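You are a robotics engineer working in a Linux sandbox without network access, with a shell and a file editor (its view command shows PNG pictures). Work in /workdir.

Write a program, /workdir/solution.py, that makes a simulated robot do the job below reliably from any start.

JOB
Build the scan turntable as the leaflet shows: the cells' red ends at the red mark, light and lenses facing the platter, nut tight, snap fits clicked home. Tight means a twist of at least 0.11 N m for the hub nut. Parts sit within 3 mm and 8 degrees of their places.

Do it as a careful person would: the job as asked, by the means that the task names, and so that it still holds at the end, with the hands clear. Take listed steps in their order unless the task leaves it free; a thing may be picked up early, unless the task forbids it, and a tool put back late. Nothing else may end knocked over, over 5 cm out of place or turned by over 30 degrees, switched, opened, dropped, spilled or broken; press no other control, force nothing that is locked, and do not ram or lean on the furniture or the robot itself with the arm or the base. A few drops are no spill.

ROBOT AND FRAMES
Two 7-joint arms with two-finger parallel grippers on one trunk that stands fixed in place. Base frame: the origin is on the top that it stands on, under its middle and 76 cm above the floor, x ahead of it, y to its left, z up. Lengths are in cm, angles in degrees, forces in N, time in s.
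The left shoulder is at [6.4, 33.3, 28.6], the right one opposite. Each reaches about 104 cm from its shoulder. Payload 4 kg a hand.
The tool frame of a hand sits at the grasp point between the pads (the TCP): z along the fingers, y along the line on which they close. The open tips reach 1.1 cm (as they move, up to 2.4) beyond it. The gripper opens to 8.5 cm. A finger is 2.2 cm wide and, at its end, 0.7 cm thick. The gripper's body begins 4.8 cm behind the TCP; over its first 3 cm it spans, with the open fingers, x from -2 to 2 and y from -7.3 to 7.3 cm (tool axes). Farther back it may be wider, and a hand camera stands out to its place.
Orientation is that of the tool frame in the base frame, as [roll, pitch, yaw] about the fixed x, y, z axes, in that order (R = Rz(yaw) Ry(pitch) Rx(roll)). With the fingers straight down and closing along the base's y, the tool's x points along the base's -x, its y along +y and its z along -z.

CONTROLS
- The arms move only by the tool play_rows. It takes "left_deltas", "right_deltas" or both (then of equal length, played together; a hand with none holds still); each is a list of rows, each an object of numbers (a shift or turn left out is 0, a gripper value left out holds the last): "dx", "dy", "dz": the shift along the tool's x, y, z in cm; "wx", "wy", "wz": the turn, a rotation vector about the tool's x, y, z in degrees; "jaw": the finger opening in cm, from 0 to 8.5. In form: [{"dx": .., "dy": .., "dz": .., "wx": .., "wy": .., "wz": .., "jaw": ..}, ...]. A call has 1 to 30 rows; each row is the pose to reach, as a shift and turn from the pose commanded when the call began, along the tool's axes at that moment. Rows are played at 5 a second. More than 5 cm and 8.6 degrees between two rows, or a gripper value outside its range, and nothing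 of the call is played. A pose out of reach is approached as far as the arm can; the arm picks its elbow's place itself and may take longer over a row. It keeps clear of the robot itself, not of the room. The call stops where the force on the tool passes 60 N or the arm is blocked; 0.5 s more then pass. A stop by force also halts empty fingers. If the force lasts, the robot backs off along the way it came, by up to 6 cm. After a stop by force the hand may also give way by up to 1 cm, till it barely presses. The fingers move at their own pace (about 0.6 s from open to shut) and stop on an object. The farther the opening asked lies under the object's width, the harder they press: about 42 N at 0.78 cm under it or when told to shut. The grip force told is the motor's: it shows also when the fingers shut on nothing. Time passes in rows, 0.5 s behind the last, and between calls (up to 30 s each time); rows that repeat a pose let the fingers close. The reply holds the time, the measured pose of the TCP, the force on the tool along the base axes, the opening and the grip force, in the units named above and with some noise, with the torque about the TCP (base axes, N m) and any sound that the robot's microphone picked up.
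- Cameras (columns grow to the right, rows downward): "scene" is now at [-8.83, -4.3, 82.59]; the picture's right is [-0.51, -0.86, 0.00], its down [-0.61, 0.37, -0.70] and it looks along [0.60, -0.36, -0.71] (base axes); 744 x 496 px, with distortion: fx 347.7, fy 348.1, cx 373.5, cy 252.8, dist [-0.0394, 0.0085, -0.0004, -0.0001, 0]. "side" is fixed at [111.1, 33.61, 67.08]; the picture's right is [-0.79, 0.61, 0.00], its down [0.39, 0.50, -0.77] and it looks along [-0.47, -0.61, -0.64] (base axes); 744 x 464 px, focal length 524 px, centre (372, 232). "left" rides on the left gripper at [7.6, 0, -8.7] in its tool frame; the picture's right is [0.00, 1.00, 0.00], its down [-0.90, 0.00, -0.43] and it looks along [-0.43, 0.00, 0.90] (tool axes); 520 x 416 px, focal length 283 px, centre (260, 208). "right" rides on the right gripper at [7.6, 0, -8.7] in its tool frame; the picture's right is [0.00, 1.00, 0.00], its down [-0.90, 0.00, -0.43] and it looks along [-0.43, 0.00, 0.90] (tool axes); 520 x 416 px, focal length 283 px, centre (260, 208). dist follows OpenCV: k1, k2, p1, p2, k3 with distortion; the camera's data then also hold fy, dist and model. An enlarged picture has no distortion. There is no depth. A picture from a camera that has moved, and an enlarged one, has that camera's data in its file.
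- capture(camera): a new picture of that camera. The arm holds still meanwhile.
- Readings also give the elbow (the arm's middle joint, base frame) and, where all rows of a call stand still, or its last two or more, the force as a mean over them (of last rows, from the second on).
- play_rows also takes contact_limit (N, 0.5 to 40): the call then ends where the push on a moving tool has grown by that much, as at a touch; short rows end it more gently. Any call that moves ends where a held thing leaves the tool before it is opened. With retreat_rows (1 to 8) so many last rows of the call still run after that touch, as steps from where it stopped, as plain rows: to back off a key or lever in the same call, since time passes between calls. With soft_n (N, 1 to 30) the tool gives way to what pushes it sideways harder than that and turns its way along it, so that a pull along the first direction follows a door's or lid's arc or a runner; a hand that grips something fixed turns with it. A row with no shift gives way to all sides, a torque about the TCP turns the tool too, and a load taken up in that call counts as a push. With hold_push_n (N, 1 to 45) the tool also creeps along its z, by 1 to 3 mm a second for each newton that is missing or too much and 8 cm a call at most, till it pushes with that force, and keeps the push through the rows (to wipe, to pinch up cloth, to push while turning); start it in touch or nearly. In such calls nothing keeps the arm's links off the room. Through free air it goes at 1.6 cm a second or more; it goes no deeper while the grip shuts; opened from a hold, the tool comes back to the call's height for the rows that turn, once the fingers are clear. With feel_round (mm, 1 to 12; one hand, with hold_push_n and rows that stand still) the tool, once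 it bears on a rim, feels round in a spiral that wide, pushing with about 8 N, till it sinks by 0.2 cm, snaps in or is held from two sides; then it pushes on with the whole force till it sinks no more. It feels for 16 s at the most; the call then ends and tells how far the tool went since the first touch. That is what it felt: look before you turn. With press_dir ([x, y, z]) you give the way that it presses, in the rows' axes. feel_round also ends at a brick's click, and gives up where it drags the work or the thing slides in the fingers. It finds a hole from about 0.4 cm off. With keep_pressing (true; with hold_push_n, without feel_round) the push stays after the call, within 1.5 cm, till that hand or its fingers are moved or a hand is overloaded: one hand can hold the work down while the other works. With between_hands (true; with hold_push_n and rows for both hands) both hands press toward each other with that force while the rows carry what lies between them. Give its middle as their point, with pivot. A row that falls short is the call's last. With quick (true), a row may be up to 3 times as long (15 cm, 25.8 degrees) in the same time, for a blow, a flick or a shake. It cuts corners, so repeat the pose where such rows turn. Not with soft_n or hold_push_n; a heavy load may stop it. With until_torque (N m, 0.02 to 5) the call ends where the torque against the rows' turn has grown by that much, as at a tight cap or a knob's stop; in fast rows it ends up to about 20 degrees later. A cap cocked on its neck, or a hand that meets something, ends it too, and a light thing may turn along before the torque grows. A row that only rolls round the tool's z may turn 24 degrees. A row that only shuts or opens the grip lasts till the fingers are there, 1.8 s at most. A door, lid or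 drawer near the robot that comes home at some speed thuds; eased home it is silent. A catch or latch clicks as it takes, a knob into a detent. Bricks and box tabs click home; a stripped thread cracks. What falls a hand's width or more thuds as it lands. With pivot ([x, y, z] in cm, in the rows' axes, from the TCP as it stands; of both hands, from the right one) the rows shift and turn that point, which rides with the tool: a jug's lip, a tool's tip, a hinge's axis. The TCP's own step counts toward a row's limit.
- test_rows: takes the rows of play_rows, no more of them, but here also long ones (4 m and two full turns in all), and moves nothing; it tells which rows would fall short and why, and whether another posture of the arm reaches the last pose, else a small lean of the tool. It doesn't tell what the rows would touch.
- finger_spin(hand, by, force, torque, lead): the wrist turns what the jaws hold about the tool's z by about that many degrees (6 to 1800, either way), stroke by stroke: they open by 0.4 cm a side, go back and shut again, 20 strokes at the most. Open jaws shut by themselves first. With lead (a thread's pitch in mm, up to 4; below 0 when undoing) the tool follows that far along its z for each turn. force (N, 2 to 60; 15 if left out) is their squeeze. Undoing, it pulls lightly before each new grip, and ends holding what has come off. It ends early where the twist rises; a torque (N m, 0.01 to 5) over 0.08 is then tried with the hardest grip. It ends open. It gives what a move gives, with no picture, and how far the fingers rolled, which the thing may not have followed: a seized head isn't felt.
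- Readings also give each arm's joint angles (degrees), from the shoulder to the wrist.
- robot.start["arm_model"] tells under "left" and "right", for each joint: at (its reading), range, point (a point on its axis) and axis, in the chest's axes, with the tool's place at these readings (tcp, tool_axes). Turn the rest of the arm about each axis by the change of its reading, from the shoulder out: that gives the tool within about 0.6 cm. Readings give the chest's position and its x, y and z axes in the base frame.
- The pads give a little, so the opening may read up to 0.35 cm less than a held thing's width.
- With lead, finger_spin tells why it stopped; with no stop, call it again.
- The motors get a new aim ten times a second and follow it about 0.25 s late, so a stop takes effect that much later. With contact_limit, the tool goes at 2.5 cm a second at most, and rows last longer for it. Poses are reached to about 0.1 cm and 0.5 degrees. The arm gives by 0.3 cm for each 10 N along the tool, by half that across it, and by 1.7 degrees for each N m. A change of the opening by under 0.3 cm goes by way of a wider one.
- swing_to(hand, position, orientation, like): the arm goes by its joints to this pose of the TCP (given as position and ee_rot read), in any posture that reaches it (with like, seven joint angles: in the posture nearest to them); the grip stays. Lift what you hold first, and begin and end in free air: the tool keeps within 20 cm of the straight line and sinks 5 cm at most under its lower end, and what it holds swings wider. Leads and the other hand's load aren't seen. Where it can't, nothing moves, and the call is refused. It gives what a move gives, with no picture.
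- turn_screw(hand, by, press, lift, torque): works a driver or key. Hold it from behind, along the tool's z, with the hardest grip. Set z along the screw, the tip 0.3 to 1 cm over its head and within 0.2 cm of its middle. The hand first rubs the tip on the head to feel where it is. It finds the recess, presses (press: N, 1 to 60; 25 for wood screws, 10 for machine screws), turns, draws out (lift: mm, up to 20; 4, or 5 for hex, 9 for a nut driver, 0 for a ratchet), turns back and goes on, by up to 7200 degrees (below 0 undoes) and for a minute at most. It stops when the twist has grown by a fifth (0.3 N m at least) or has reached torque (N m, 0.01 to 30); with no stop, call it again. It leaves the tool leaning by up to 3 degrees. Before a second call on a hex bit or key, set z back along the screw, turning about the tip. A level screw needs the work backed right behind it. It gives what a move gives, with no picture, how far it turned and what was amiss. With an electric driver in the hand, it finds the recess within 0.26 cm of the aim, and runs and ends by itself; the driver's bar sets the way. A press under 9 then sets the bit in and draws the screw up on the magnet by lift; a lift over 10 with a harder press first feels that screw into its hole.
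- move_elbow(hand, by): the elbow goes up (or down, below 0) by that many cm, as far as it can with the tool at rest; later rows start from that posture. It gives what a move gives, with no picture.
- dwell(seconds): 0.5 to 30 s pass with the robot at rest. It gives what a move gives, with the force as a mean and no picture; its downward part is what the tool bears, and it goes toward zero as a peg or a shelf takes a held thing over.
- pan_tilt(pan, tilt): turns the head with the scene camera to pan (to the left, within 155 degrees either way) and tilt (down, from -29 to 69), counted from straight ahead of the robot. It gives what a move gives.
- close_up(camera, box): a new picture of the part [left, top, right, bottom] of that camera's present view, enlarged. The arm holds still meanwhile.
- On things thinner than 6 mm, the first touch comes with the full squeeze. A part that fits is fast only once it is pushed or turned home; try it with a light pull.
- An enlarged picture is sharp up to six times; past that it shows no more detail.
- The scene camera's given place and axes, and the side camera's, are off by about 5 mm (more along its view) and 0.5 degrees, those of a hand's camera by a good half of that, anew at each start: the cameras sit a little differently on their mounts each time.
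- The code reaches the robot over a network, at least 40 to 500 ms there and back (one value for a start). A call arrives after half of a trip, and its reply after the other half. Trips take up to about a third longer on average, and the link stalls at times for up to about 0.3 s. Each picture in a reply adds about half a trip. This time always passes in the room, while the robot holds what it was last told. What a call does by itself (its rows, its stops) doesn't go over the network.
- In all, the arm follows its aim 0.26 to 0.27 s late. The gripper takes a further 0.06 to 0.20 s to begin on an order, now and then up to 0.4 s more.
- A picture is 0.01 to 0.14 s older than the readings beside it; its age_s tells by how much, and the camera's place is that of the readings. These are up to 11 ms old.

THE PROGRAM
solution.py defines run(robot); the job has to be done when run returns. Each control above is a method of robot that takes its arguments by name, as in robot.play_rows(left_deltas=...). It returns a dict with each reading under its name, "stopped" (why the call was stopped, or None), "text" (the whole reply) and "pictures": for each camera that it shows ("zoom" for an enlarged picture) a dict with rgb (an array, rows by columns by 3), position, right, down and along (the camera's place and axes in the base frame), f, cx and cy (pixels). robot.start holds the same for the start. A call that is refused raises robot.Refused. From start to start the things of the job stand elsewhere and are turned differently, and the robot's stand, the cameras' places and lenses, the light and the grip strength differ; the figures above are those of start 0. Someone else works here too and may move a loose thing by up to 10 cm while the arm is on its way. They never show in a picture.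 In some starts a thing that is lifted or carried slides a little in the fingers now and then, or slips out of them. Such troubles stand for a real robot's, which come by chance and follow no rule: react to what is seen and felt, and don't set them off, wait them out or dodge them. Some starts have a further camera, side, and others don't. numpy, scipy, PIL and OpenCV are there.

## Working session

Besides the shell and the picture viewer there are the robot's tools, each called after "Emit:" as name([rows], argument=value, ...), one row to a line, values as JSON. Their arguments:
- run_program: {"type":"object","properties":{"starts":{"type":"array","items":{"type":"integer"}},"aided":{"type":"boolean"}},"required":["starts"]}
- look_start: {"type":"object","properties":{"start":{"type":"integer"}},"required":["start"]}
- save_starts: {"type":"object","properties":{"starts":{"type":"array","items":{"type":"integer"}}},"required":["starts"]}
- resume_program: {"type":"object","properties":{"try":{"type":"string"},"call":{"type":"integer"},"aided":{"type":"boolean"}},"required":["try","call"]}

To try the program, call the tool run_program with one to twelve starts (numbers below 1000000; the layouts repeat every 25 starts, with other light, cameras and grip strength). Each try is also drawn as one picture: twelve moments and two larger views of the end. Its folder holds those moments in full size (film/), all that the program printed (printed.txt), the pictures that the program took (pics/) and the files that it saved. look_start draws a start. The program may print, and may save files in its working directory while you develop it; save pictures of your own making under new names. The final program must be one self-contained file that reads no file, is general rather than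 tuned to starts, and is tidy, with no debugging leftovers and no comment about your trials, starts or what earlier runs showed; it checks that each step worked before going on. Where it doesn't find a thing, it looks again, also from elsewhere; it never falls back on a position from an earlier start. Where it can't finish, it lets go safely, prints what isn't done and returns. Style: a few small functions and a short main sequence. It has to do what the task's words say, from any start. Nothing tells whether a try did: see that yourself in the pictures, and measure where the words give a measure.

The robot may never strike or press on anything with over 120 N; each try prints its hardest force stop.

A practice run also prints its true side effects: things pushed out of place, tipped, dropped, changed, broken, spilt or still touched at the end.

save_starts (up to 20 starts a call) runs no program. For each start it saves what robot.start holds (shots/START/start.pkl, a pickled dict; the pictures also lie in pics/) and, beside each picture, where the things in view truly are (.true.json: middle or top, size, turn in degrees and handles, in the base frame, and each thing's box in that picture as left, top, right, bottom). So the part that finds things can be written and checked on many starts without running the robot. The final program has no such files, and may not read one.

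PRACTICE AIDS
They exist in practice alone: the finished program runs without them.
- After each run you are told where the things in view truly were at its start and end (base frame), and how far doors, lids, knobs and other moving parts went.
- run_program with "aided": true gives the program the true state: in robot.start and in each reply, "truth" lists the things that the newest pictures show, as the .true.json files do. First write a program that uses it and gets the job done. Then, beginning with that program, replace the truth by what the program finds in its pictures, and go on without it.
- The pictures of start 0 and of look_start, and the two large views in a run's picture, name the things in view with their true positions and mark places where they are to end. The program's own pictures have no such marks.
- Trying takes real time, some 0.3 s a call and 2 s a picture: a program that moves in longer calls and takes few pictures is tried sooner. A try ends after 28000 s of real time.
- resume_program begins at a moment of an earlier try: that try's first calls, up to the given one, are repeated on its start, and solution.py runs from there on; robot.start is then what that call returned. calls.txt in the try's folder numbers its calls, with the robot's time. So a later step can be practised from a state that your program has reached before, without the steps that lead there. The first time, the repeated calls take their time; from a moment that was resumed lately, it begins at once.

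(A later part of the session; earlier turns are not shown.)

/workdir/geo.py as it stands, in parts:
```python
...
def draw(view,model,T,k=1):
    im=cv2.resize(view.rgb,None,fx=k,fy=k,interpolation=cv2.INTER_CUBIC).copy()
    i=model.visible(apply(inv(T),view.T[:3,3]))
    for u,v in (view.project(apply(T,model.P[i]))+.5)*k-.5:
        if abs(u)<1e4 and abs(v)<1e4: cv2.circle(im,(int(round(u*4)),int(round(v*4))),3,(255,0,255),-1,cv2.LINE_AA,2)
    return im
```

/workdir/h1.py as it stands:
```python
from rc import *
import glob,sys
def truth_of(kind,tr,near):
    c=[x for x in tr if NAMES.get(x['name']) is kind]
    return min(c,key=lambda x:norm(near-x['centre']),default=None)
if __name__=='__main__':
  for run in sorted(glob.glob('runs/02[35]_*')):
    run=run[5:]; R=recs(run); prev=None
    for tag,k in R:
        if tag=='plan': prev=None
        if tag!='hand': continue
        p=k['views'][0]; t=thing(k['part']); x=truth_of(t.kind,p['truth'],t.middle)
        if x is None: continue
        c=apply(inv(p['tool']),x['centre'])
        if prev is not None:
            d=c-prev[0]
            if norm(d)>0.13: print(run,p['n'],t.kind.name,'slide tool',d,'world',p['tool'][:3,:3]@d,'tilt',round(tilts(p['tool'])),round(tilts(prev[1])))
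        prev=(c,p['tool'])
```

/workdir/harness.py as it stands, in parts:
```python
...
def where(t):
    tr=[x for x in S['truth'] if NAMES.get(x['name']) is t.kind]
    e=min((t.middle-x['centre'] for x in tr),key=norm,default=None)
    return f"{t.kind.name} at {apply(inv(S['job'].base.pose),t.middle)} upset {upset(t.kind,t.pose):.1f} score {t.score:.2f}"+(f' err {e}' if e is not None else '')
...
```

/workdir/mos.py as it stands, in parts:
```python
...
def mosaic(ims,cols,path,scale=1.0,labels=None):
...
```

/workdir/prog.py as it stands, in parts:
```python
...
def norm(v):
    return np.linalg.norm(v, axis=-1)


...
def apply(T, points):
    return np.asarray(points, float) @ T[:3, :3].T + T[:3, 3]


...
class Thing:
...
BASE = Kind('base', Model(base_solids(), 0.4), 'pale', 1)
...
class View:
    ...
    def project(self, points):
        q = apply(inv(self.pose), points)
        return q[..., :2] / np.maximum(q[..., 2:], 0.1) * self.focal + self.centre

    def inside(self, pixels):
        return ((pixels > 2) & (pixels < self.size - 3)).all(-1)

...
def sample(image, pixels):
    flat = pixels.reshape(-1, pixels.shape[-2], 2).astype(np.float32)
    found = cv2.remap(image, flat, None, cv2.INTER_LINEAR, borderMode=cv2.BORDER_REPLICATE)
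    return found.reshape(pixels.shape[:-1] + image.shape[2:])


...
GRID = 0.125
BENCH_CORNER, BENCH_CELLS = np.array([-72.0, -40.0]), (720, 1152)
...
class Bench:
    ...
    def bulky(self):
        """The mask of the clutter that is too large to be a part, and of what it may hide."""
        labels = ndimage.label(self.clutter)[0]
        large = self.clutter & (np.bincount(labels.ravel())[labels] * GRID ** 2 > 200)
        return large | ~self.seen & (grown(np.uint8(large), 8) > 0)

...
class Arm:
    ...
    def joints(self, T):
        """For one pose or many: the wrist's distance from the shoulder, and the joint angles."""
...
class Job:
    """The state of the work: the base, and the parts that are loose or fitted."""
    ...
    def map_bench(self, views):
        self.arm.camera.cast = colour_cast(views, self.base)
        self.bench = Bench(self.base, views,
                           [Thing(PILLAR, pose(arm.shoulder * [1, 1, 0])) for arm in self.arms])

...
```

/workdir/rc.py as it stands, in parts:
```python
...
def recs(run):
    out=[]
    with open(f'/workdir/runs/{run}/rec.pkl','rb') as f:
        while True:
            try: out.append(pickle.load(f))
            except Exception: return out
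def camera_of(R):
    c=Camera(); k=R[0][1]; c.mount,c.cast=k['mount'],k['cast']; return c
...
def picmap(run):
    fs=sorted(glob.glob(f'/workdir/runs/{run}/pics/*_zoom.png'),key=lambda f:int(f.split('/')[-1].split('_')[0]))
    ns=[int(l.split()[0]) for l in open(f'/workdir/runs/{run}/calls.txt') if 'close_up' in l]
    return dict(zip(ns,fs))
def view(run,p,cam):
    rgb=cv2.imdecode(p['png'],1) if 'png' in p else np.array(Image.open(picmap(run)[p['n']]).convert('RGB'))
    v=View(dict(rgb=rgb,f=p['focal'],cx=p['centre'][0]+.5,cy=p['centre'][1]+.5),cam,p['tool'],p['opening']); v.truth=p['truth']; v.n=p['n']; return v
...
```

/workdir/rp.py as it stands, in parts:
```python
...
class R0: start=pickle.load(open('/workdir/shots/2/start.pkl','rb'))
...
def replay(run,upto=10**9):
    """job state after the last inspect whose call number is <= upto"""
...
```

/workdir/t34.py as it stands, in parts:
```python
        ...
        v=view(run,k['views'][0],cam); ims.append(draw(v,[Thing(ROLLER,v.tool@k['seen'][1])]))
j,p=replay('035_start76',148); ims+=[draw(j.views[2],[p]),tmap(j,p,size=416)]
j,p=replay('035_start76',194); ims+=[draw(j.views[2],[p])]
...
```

View /workdir/tmp.png

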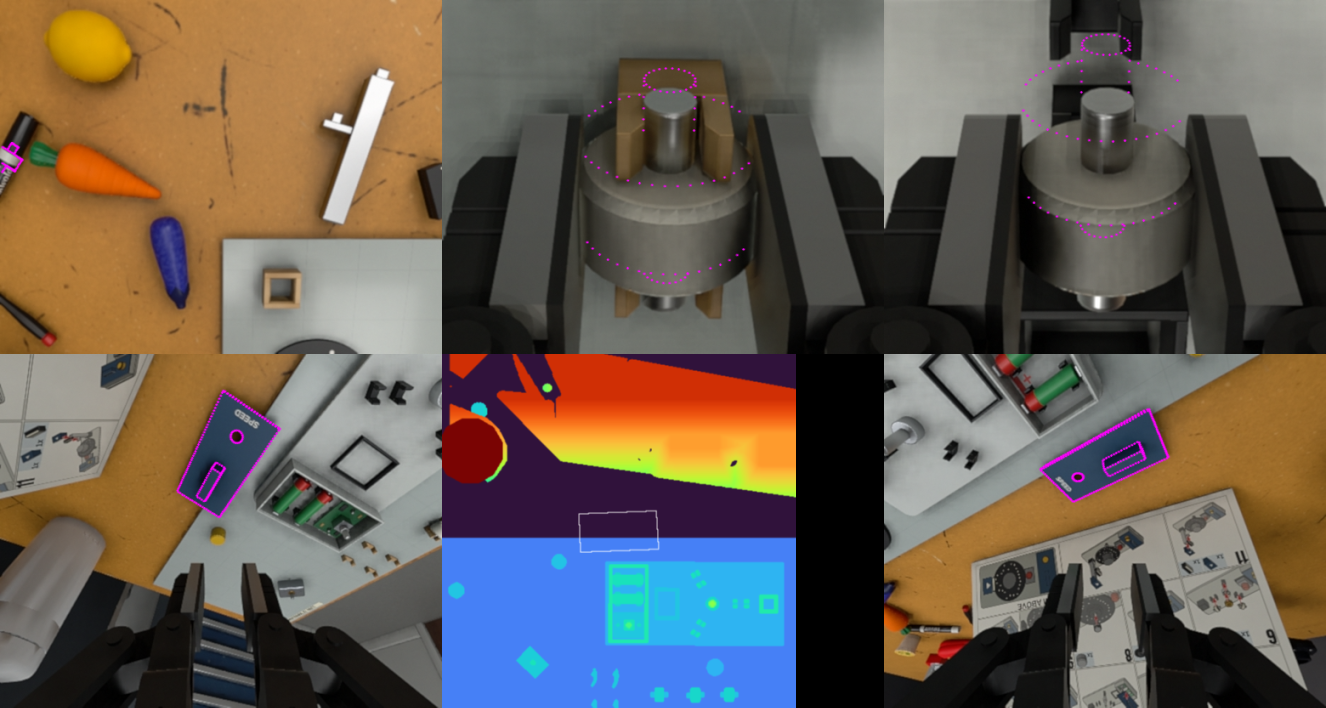

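```bash
cd /workdir && sed -n '/== motor/,/DONE motor/p' runs/035_start111/log.txt | grep -vE "base moved" | cut -c1-170; sed -n '597,604p;631,636p' runs/035_start95/calls.txt | cut -c1-260; echo; sed -n '157,162p' runs/035_start76/calls.txt | cut -c1-260; ls runs/035_start95 runs/035_start95/film | head -30
cat > t35.py <<'EOF'
from rp import *
ims=[]
for run,n in (('035_start95',592),('035_start76',148)):
    j,p=replay(run,n); ims+=[draw(v,[p]) for v in j.views[:2]]
    for tag,k in j.R:
        if tag=='plan' and norm((k['start']-p.pose)[:3,3])<.3 : 
            g=k['start']@k['tool']; print(run,g[:3,3],j.arm.joints(g),norm(g[:3,3]-j.arm.shoulder)); break
    m=picmap(run); a=min(c for c in m if c>n+1); ims.append(cv2.resize(np.array(Image.open(m[a]).convert('RGB')),(520,416)))
mosaic(ims,3,'tmp.png',scale=.85)
EOF
python t35.py
```

```text
[193 416s] == motor
[201 430s]   inspect motor at [-17.34  12.51  -0.1 ] upset 12.1 score 0.62 err [ 0.03 -0.   -0.1 ] moved 0.09
[201 430s]   grip w 3.2 open 4.5 cost 14 tilt 8->10 goal [-7.75 -0.   -0.  ] tool [-0.   -1.36  3.29]
[207 445s]   in hand: seen-held [-0.07  0.03 -0.07] [-0.18 -0.61 -0.18] score 0.70  [-0.    0.01 -0.1 ]
[207 445s]   picked opening 3.19 q [ 24.  30.   3. 133.  14.  20. -40.]
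[209 452s]   in hand: seen-held [-0.08  0.03 -0.1 ] [-0.19 -0.52 -0.24] score 0.64  [-0.04  0.03 -0.05]
[211 456s]   sink over 0.06 aside [0.01 0.  ] F [1.1 0.4 1.7]
[212 457s]       play_rows heard: snap
[212 457s]   inserted [ 0.03  0.   -0.04] 1 F [-1.57 -0.3   6.2 ]
[213 459s]       play_rows heard: pop
[220 469s]   inspect motor at [-7.76  0.07  1.43] upset 0.0 score 0.68 err [-0.13  0.07 -0.08] moved 0.11
[226 483s]   pressed motor 0
[226 483s]   pressed cell 0
[229 488s]       play_rows heard: snap
[230 490s]   pressed cover 1
[236 499s]   inspect motor at [-7.77 -0.    1.51] upset 0.0 score 0.71 err [-0.07  0.03  0.  ] moved 0.11
[236 499s] DONE motor [-0.02 -0.    0.01] 1.8deg cpu 107 real 1089
597 1408.3 s play_rows
598 1409.4 s play_rows
599 1409.7 s close_up
600 1410.7 s play_rows
601 1411.6 s play_rows
602 1414.0 s play_rows
603 1415.8 s play_rows
604 1417.3 s play_rows
631 1476.1 s close_up
632 1477.2 s play_rows
633 1478.2 s play_rows
634 1480.3 s play_rows
635 1482.4 s play_rows
636 1483.8 s play_rows

157 349.7 s play_rows
158 349.8 s close_up
159 350.9 s play_rows
160 351.7 s play_rows
161 353.9 s play_rows
162 355.0 s play_rows
runs/035_start95:
calls.txt
end.png
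film
film.png
log.txt
pics
printed.txt
rec.pkl
solution.py

runs/035_start95/film:
00_0s.png
01_50s.png
02_93s.png
03_166s.png
04_246s.png
05_349s.png
06_543s.png
07_761s.png
08_1051s.png
09_1251s.png
10_1474s.png
11_1677s.png
035_start95 [85.48  4.32  3.67] (np.float64(67.45406263886426), array([ 36.09,  75.98,   0.  ,  47.34,  75.21,  33.76, -87.74])) 91.25720664628541
035_start76 [ 32.43 -27.2    3.81] (np.float64(27.660706121215277), array([ -48.65,   61.73,    0.  ,  138.93,  -74.26,   52.48, -142.03])) 36.665653866634244
```

View /workdir/tmp.png

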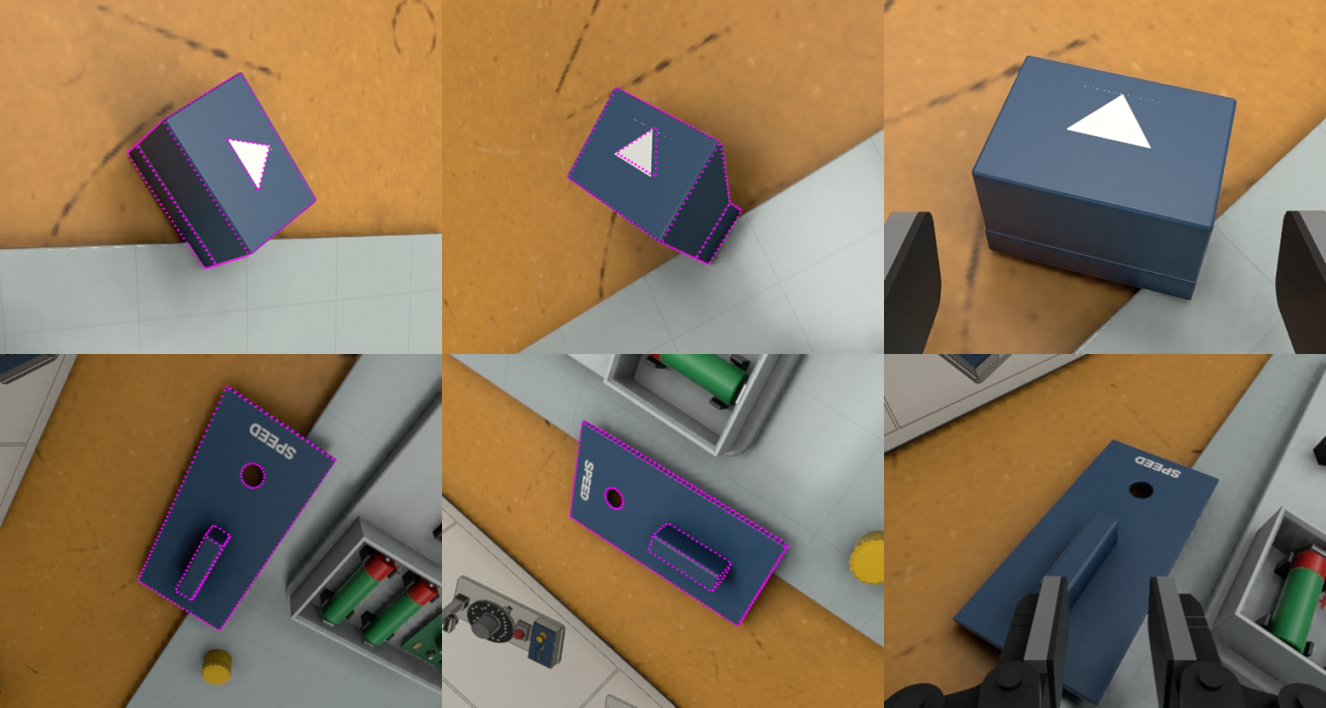

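```bash
cd /workdir; cat > t36.py <<'EOF'
# triangulate the leaflet's plane from survey views by photo-consistency
from rp import *
for run in sys.argv[1:]:
    R=recs(run); cam=camera_of(R); k=R[0][1]; j=Job(R0); j.arm=j.arms[k['side']=='right']; j.arm.camera=cam
    j.base=Thing(BASE,k['base'],1); A=[view(run,p,cam) for p in k['views']]; j.map_bench(A[:-6]); b=j.bench
    W=A+[view(run,p,cam) for tag,kk in R if tag=='inspect' for p in kk['wide']]
    large=b.bulky()&b.seen; pts=np.argwhere(large)[::20][:,::-1]*GRID+BENCH_CORNER
    ang=np.radians(np.arange(-40,41)); ways=np.c_[np.sin(ang),np.cos(ang)]; d=pts@ways.T; i=(d-d.min(0)).mean(0).argmin(); n=ways[i]; off=d[:,i].min(); t=np.array([n[1],-n[0]])
    front=pts[d[:,i]<off+1.5]@t; G=[cv2.GaussianBlur(v.rgb.mean(2).astype(np.float32),(0,0),1.5) for v in W]
    u,s=np.meshgrid(np.linspace(front.min()+3,front.max()-3,80),np.linspace(1,18,40)); best=[]
    for slope in range(30,86,5):
      for o in (-1,-.5,0,.5,1,1.5,2,3):
        xy=u[...,None]*t+(off+o+s[...,None]*np.cos(np.radians(slope)))*n; P=apply(b.frame,np.dstack([xy,s*np.sin(np.radians(slope))]))
        S=[]
        for v,g in zip(W,G):
            px=v.project(P); ok=v.inside(px)&(px[...,1]<250)
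            if ok.mean()>.3:
                x=sample(g,px); S.append(np.where(ok,(x-x[ok].mean())/x[ok].std(),np.nan))
        S=np.array(S); best.append((np.nanmean(np.nanvar(S[:,(np.isfinite(S).sum(0)>1)],axis=0)),slope,o,len(S)))
    print(run,'turn',np.degrees(ang[i]).round(),'front',off.round(1),front.min().round(),front.max().round(),np.array(sorted(best)[:3]).round(2).tolist())
EOF
python t36.py 035_start76 035_start99 2>/dev/null > o1.txt & python t36.py 035_start108 035_start92 2>/dev/null > o2.txt; wait; cat o1.txt o2.txt
```

```text
035_start76 turn 8.0 front 20.4 -29.0 13.0 [[0.01, 60.0, 0.0, 27.0], [0.02, 65.0, 0.5, 27.0], [0.02, 55.0, -1.0, 29.0]]
035_start99 turn 5.0 front 23.5 -28.0 14.0 [[0.02, 65.0, 1.0, 2.0], [0.02, 60.0, 1.0, 2.0], [0.02, 65.0, 2.0, 2.0]]
035_start108 turn -17.0 front 23.6 -29.0 12.0 [[0.23, 30.0, -1.0, 2.0], [0.28, 30.0, -0.5, 2.0], [0.31, 30.0, 0.0, 2.0]]
035_start92 turn 13.0 front 19.5 -39.0 3.0 [[0.01, 55.0, 1.5, 3.0], [0.01, 55.0, 2.0, 3.0], [0.01, 50.0, 1.5, 3.0]]
```

```bash
cd /workdir; wc -l src/*.py; cat src/a_geometry.py src/b_kit.py
```

```text
  231 src/a_geometry.py
  205 src/b_kit.py
  389 src/c_vision.py
  274 src/d_bench.py
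  197 src/e_arm.py
  211 src/f_plan.py
  422 src/g_job.py
 1929 total
"""Builds the scan turntable from its loose parts, in the leaflet's order.

The hand camera finds the base and the parts by matching edge models of them. Each part is
looked at closely, gripped, seen again in the fingers, felt into its seat and checked there.
Lengths are in cm, angles in degrees, forces in N; a pose is a 4 x 4 matrix.
"""
import contextlib
import functools
import itertools
import re
from dataclasses import dataclass, replace

import cv2
import numpy as np
from numpy.lib.stride_tricks import sliding_window_view
from scipy import ndimage
from scipy.spatial.transform import Rotation


class Setback(Exception):
    """A step did not work out; it may be tried anew."""


# ---------------------------------------------------------------- poses

UP = np.array([0.0, 0.0, 1.0])
DOWN = np.diag([-1.0, 1.0, -1.0, 1.0])


def norm(v):
    return np.linalg.norm(v, axis=-1)


def unit(v):
    return np.asarray(v, float) / np.maximum(norm(v), 1e-12)[..., None]


def angle(a, b):
    return np.degrees(np.arccos(np.clip((unit(a) * unit(b)).sum(-1), -1, 1)))


def pose(place=(0, 0, 0), turn=(0, 0, 0)):
    T = np.eye(4)
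    T[:3, :3] = cv2.Rodrigues(np.radians(np.array(turn, float)))[0]
    T[:3, 3] = place
    return T


def shift(x=0, y=0, z=0):
    return pose((x, y, z))


def spin(degrees):
    return pose(turn=(0, 0, degrees))


def pitch(degrees):
    return pose(turn=(0, degrees, 0))


def placed(T, place):
    """The pose T, turned as it is, at another place."""
    return pose(np.asarray(place) - T[:3, 3]) @ T


def inv(T):
    return np.linalg.inv(T)


def apply(T, points):
    return np.asarray(points, float) @ T[:3, :3].T + T[:3, 3]


def rotvec(T):
    return Rotation.from_matrix(T[:3, :3]).as_rotvec(degrees=True)


def tilts(tools):
    return angle(tools[..., :3, 2], -UP)


def swing(a, b):
    """The rotation vector that takes direction a to direction b the shortest way."""
    return unit(np.cross(a, b)) * angle(a, b)


def between(A, B, share):
    step = inv(A) @ B
    return A @ pose(step[:3, 3] * share, rotvec(step) * share)


def straight(A, B, step):
    """Poses along the line from A to B, a row apart."""
    way = inv(A) @ B
    count = int(np.ceil(max(norm(way[:3, 3]) / step, norm(rotvec(way)) / 8, 1e-6)))
    return [between(A, B, (i + 1) / count) for i in range(count)]


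# ---------------------------------------------------------------- shapes

class Solid:
    """A convex body between two outlines of equally many corners."""

    def __init__(self, lower, upper, colour, smooth=False):
        self.lower, self.upper = np.array(lower, float), np.array(upper, float)
        self.colour, self.smooth = colour, smooth

    def moved(self, T):
        return Solid(apply(T, self.lower), apply(T, self.upper), self.colour, self.smooth)

    def planes(self):
        """Outward normals and offsets of the sides, the bottom and the top."""
        low, up = self.lower, self.upper
        axis = unit(np.cross(low[1] - low[0], low[2] - low[1]))
        normals = np.vstack([unit(np.cross(np.roll(low, -1, 0) - low, up - low)), -axis, axis])
        return normals, (normals * np.vstack([low, low[0], up[0]])).sum(1)

    def edges(self):
        """Both ends of each edge, the normals beside it, and whether it shows as outline only."""
        low, up, count = self.lower, self.upper, len(self.lower)
        normals = self.planes()[0]
        side, (bottom, top) = normals[:count], normals[count:, None].repeat(count, 1)
        sharp = np.zeros(count, bool)
        if norm(up[0] - low[0]) < 2 * PAINT:
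            return [(up, np.roll(up, -1, 0), top, top, sharp)]
        return [(up, np.roll(up, -1, 0), top, side, sharp),
                (low, np.roll(low, -1, 0), bottom, side, sharp),
                (low, up, np.roll(side, 1, 0), side, sharp | self.smooth)]

    def surface(self, gap):
        """Points spread evenly over the faces."""
        low, up = self.lower, self.upper
        low2, up2 = np.roll(low, -1, 0), np.roll(up, -1, 0)
        a, b, c = (np.vstack(x) for x in zip((low, low2, up), (up2, up, low2),
                                             (0 * low + low.mean(0), low, low2),
                                             (0 * up + up.mean(0), up, up2)))
        area = np.cumsum(norm(np.cross(b - a, c - a)) / 2) / gap ** 2
        k = np.arange(0.5, max(area[-1], 1))
        face = np.minimum(np.searchsorted(area, k), len(a) - 1)
        u, v = np.sqrt(k * 0.7548777 % 1)[:, None], (k * 0.5698403 % 1)[:, None]
        return a[face] + u * ((b - a)[face] + v * (c - b)[face])


PAINT = 0.01


def span(extent):
    return (-extent / 2, extent / 2) if np.isscalar(extent) else extent


def rectangle(x, y, z):
    (x0, x1), (y0, y1) = span(x), span(y)
    return [(x0, y0, z), (x1, y0, z), (x1, y1, z), (x0, y1, z)]


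def box(x, y, z, colour):
    return Solid(rectangle(x, y, z[0]), rectangle(x, y, z[1]), colour)


def cylinder(diameter, z, colour, top=None, at=(0, 0), corners=24):
    a = np.arange(corners) * 2 * np.pi / corners
    low, up = (np.c_[at[0] + d / 2 * np.cos(a), at[1] + d / 2 * np.sin(a), np.full(corners, h)]
               for d, h in zip((diameter, top or diameter), z))
    return Solid(low, up, colour, smooth=True)


def painted(z):
    """The height span of a mark, or a hole's mouth, on a face at height z."""
    return z, z + PAINT


def walls(x, y, z, thick, colour):
    (x0, x1), (y0, y1) = span(x), span(y)
    return [box((x0, x0 + thick), y, z, colour), box((x1 - thick, x1), y, z, colour),
            box(x, (y0, y0 + thick), z, colour), box(x, (y1 - thick, y1), z, colour)]


def moved(solids, T):
    return [solid.moved(T) for solid in solids]


class Model:
    """A thing made of solids, as points along its edges and on its faces."""

    def __init__(self, solids, gap=0.2):
        self.solids = solids
        edges = [edge for solid in solids for edge in solid.edges()]
        a, b, left, right, smooth = (np.concatenate(x) for x in zip(*edges))
        count = np.maximum(1, np.round(norm(b - a) / gap)).astype(int)
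        edge = np.repeat(np.arange(len(a)), count)
        share = np.concatenate([(np.arange(n) + 0.5) / n for n in count])
        self.points, self.along = a[edge] + (b - a)[edge] * share[:, None], unit(b - a)[edge]
        self.length = (norm(b - a) / count)[edge]
        self.left, self.right, self.smooth = left[edge], right[edge], smooth[edge]
        faces = [solid.surface(1.5 * gap) for solid in solids]
        self.surface = np.vstack(faces)
        self.palette, colours = np.unique([solid.colour for solid in solids], return_inverse=True)
        self.colours = np.repeat(colours, [len(face) for face in faces])
        self.corners = np.vstack([ring for solid in solids for ring in (solid.lower, solid.upper)])
        self.first_corner = np.cumsum([0] + [2 * len(solid.lower) for solid in solids[:-1]])
        self.cloud = np.vstack([self.points, self.surface])
        normals, offsets = zip(*(solid.planes() for solid in solids))
        self.normals, self.offsets = np.vstack(normals), np.concatenate(offsets)
        self.first = np.cumsum([0] + [len(o) for o in offsets[:-1]])
        self.middle = (self.cloud.min(0) + self.cloud.max(0)) / 2
        self.radius = norm(self.cloud - self.middle).max()
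        self.breadth = np.median(np.ptp(self.cloud, axis=0))

    def holds(self, points, margin=0):
        """Which points lie in a solid."""
        outside = np.maximum.reduceat(points @ self.normals.T - self.offsets, self.first, 1)
        return (outside < margin).any(1)

    def hides(self, points, eye):
        """Which points lie in or behind a solid, seen from the eye."""
        start = self.normals @ eye - self.offsets + 0.004
        slope = (points - eye) @ self.normals.T
        cross = -start / np.where(abs(slope) < 1e-9, 1e-9, slope)
        enter = np.maximum.reduceat(np.where(slope < 0, cross, -np.inf), self.first, 1)
        leave = np.minimum.reduceat(np.where(slope >= 0, cross, np.inf), self.first, 1)
        return ((enter < leave) & (enter < 1) & (leave > 0)).any(1)

    def edges_seen(self, eye, most):
        left, right = (((eye - self.points) * n).sum(1) > 0 for n in (self.left, self.right))
        i = np.flatnonzero(np.where(self.smooth, left ^ right, left | right))
        i = i[::1 + len(i) // (2 * most)]
        return i[~self.hides(self.points[i], eye)]

    def surface_seen(self, eye, most):
        i = np.arange(0, len(self.surface), 1 + len(self.surface) // (2 * most))
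        return i[~self.hides(self.surface[i], eye)]
# ---------------------------------------------------------------- the kit

MAT_TOP = 0.9
ROUND = 48
LYING = (pitch(90),)
TUMBLED = (pitch(90), pitch(-90), pose(turn=(90, 0, 0)), pose(turn=(-90, 0, 0)))


@dataclass
class Hold:
    """Where the pads may take a part: how wide it is there, the point that they must cover,
    how far beyond it they reach at least and at best, and the axis along which they close."""
    width: float
    point: tuple
    depth: tuple
    axis: str = 'y'


@dataclass(eq=False)
class Kind:
    """A kind of part. Its frame lies under its middle, with z along its axis."""
    name: str
    model: Model
    colour: str
    folds: int                  # in so many turns about z it is the same
    holds: tuple = ()
    entry: float = 0            # so far over its seat it meets the build
    snap: float = 0             # the push that clicks it home
    short: float = 0            # it is let go so far over its seat, and pressed from above
    tops: tuple = ()            # where, from its seat, shut fingers may press on it
    rests: tuple = (np.eye(4),)  # the ways it is likely to lie, the right one first


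@dataclass(eq=False)
class Thing:
    kind: Kind
    pose: np.ndarray
    score: float = 0            # how well it was seen; 0 while its place is not known

    @property
    def middle(self):
        return apply(self.pose, self.kind.model.middle)

    @property
    def cloud(self):
        return apply(self.pose, self.kind.model.cloud)

    def turned(self, turn):
        """The pose that it would have after that turn about its middle."""
        return pose(self.middle, turn) @ pose(-self.middle) @ self.pose


def fork(gap, width, floor, height):
    return [box(0.6, (-width / 2, -gap / 2), (0, height), 'black'),
            box(0.6, (gap / 2, width / 2), (0, height), 'black'),
            box(0.6, width, (0, floor), 'black')]


def base_solids():
    solids = [box((-18, 12), 13.9, (-1.2, 0), 'pale'),
              cylinder(2, (0, 1.33), 'metal'), cylinder(1, (1.33, 4.6), 'metal'),
              cylinder(0.58, (4.6, 5.9), 'metal', corners=12),
              *walls((-17.47, -11.04), 13.02, (0, 2.2), 0.3, 'grey'),
              *walls((-9.66, -5.83), 5.13, (0, 0.5), 0.3, 'black'),
              *walls((8.07, 10.97), 2.9, (0, 2.35), 0.42, 'black')]
    for turn, radius in itertools.product((0, 120, 240), (3.83, 5.8)):
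        solids += moved(fork(0.7, 1.27, 0.93, 1.8), spin(turn) @ shift(radius))
    for x in (-16.06, -12.45):
        solids += [cylinder(1, (0, 0.38), 'black', at=(x, -3.61), corners=12),
                   cylinder(0.39, (0.38, 1.3), 'metal', at=(x, -3.61), corners=8)]
        for y in (0.8, 4.01):
            solids += moved(fork(1.5, 2.08, 0.25, 1.1), shift(x, y))
    return solids


def mouth(diameter):
    """The mouth of a bore in a part's foot."""
    return cylinder(diameter, painted(0), 'hole').moved(pitch(180))


def lathed(colour, *profile):
    """A round body through these diameters and heights, bored for a shaft."""
    return [mouth(0.66), *(cylinder(lower, (bottom, top), colour, top=upper)
                           for (lower, bottom), (upper, top) in itertools.pairwise(profile)
                           if top > bottom)]


def shaft(bottom, top):
    return [cylinder(0.62, (bottom, top - 0.2), 'metal', corners=12),
            cylinder(0.62, (top - 0.2, top), 'metal', top=0.33, corners=12)]


def stud(x, z):
    return [box((x - 0.49, x + 0.49), 0.98, (z, z + 0.65), 'metal'),
            Solid(rectangle((x - 0.49, x + 0.49), 0.98, z + 0.65),
                  rectangle((x - 0.35, x + 0.35), 0.7, z + 0.92), 'metal')]


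def socket():
    """The mouth of the hole, in a part's foot, that takes a stud."""
    return box(1, 1, painted(0), 'hole').moved(pitch(180))


def arrow(z):
    return [(-2.07, 0, z), (-0.58, -1.08, z), (-0.58, 1.08, z)]


PILLAR = Kind('arm', Model([cylinder(11, (0, 36), 'pale', corners=12)], 5), 'pale', ROUND)
BASE = Kind('base', Model(base_solids(), 0.4), 'pale', 1)
CARD = Kind(
    'control card',
    Model([box(5, 4, (0, 0.16), 'green'), box(1.52, 1.52, (0.16, 1.44), 'metal'),
           cylinder(0.9, (1.44, 2.18), 'metal'), *shaft(2.18, 3.28),
           *(cylinder(0.56, painted(0.16), 'hole', at=(x, 0)) for x in (-1.8, 1.8))]),
    'green', 2, [Hold(1.6, (0, 0, 1), (0, 0.55), axis) for axis in 'xy'], entry=0.9)
CELL = Kind(
    'cell',
    Model([cylinder(1.38, (-2.45, 1.37), 'green'), cylinder(1.38, (1.37, 2.38), 'red'),
           cylinder(0.5, (2.38, 2.5), 'hole')]),
    'green', ROUND, [*(Hold(1.38, (0, 0, z), (0.22, 0.45)) for z in (0, -1.4, 1.4)),
                     Hold(4.95, (0, 0, 0), (0.22, 0.45), 'z')],
    entry=0.9, snap=12, tops=[(0, 0, 0.69)], rests=LYING)
COVER = Kind(
    'cover',
    Model([box(5.7, 12.3, (0, 0.62), 'blue'), box(6.35, 12.95, (0.62, 0.87), 'blue'),
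           box(1.15, (0.05, 4.35), (0.87, 2.45), 'blue'),
           cylinder(1.26, painted(0.87), 'hole', at=(0, -3.6))], 0.3),
    'blue', 1, [Hold(1.24, (0, 1, 1.7), (0, 0.65), 'x')],
    entry=2.0, snap=10, tops=[(0, 1.2, 2.45)])
KNOB = Kind(
    'knob', Model(lathed('yellow', (2.2, 0), (2.2, 1.28), (2.16, 1.66), (1.88, 1.82)), 0.15),
    'yellow', ROUND, [Hold(2.2, (0, 0, 0.95), (0, 0.6))],
    entry=1.0, snap=5, short=0.4, tops=[(0, 0, 1.8)], rests=(np.eye(4), *LYING))
MOTOR = Kind(
    'motor',
    Model([box(3.1, 4.22, (0, 1.8), 'grey'), cylinder(1.15, (1.8, 1.93), 'metal'),
           *shaft(1.93, 3)]),
    'grey', 2, [Hold(4.4, (0, 0, 1.25), (0, 0.5)),
                *(Hold(3.2, (0, y, 1.25), (0, 0.5), 'x') for y in (0, -1, 1))],
    entry=0.6, snap=8, tops=[(0, 0, 3), (0, 2.55, 1.8), (0, -2.55, 1.8)])
WHEEL = Kind(
    'drive wheel', Model(lathed('red', (2.4, 0), (2.4, 1.34), (1.77, 1.71)), 0.15),
    'red', ROUND, [Hold(2.4, (0, 0, 0.85), (0, 0.6))],
    entry=1.1, snap=5, short=0.4, tops=[(0, 0, 1.71)], rests=(np.eye(4), *LYING))
BUSH = Kind(
    'bush',
    Model([cylinder(2.6, (0, 1), 'yellow'), cylinder(1.12, painted(1), 'hole'), mouth(1.12)], 0.15),
    'yellow', ROUND, [Hold(2.6, (0, 0, 0.6), (0, 0.4))], entry=4.6)
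ROLLER = Kind(
    'roller',
    Model([cylinder(2.17, (-0.6, 0.6), 'pale'), cylinder(0.6, (-1.35, 1.35), 'metal')], 0.15),
    'pale', ROUND, [Hold(2.17, (0, 0, 0), (0.25, 0.5)), Hold(2.7, (0, 0, 0), (0.3, 0.7), 'z')],
    entry=1.7, rests=LYING)
PLATTER = Kind(
    'platter',
    Model([cylinder(12.95, (0, 0.62), 'black', corners=48), cylinder(5, (0.62, 1.43), 'black'),
           cylinder(3.9, (1.43, 2.22), 'black'), cylinder(1.13, painted(2.22), 'hole')], 0.3),
    'black', ROUND, [Hold(5, (0, 0, 1.05), (0, 0.3)), Hold(3.9, (0, 0, 1.85), (0, 0.3))],
    entry=3.6)
NUT = Kind(
    'nut',
    Model(lathed('grey', (1.33, 0), (1.33, 0.42), (2.36, 0.42), (2.36, 1.4), (2.35, 1.76),
                 (2.07, 1.94)), 0.15),
    'grey', ROUND, [Hold(2.36, (0, 0, 1.1), (0, 0.55))], entry=0.7, rests=(np.eye(4), *LYING))
STAGE = Kind(
    'stage', Model([cylinder(5, (0, 3.35), 'grey', corners=36), mouth(4.1)]),
    'grey', ROUND, [Hold(5, (0, 0, 2.4), (0, 1.1))], entry=2.8, snap=8, tops=[(0, 0, 3.35)])
MAST = Kind(
    'mast',
    Model([box(1.98, 1.98, (0, 12.5), 'metal'), box((-3.55, -0.99), 1.41, (7.58, 8.23), 'metal'),
           *stud(0, 12.5), *stud(-2.4, 8.23)], 0.25),
    'metal', 1, [Hold(1.98, (0, 0, z), (0, 1), axis)
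                 for z, axis in ((11, 'y'), (11, 'x'), (8.5, 'y'), (6, 'y'), (5.5, 'x'))],
    entry=2.4, snap=10, tops=[(0, 0, 13.42)], rests=(np.eye(4), *TUMBLED))
LIGHT = Kind(
    'light',
    Model([box(1.78, 4.8, (0, 2), 'black'), box((-0.85, -0.3), 4.25, painted(2), 'pale'),
           box((-0.98, -0.89), 4.25, (0.22, 1.78), 'grey'), socket()], 0.15),
    'black', 1, [Hold(4.8, (0, 0, 1.2), (0, 0.8)),
                 *(Hold(1.87, (-0.05, y, 1.2), (0, 0.8), 'x') for y in (0, -1.4, 1.4))],
    entry=1.0, snap=8, tops=[(0, 0, 2)])
HEAD = Kind(
    'camera head',
    Model([box(2.4, 5.38, (0, 1.02), 'blue'), Solid(arrow(3.48), arrow(3.48 + PAINT), 'pale'),
           Solid(rectangle(2.4, 5.38, 1.02), rectangle((-2.61, 1.18), 5.38, 3.48), 'blue'),
           socket()]),
    'blue', 1, [Hold(5.38, (-0.2, 0, 2.4), (0, 1.2)),
                *(Hold(3.8, (-0.71, y, 3), (0, 0.7), 'x') for y in (0, -1.4, 1.4))],
    entry=1.0, snap=8, tops=[(0, 0, 3.48)], rests=(np.eye(4), pitch(-66)))

# The leaflet's steps: each part, what it goes on, and its seat in the frame of that.
STEPS = [(CARD, BASE, shift(-14.25, -3.61, 0.4)),
         *((CELL, BASE, shift(-14.24, y, 1.05) @ pitch(90)) for y in (0.8, 4.01)),
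         (COVER, BASE, shift(-14.24, 0, 1.6)),
         (KNOB, CARD, shift(z=2.2)),
         (MOTOR, BASE, shift(-7.75)),
         (WHEEL, MOTOR, shift(z=1.93)),
         (BUSH, BASE, shift(z=1.33)),
         *((ROLLER, BASE, spin(turn) @ shift(4.81, 0, 1.2) @ pitch(90)) for turn in (0, 120, 240)),
         (PLATTER, BASE, shift(z=2.33)),
         (NUT, BASE, shift(z=5.2)),
         (STAGE, BASE, shift(z=3.78)),
         (MAST, BASE, shift(9.48)),
         (LIGHT, MAST, shift(-2.52, 0, 8.23)),
         (HEAD, MAST, shift(z=12.5))]
```

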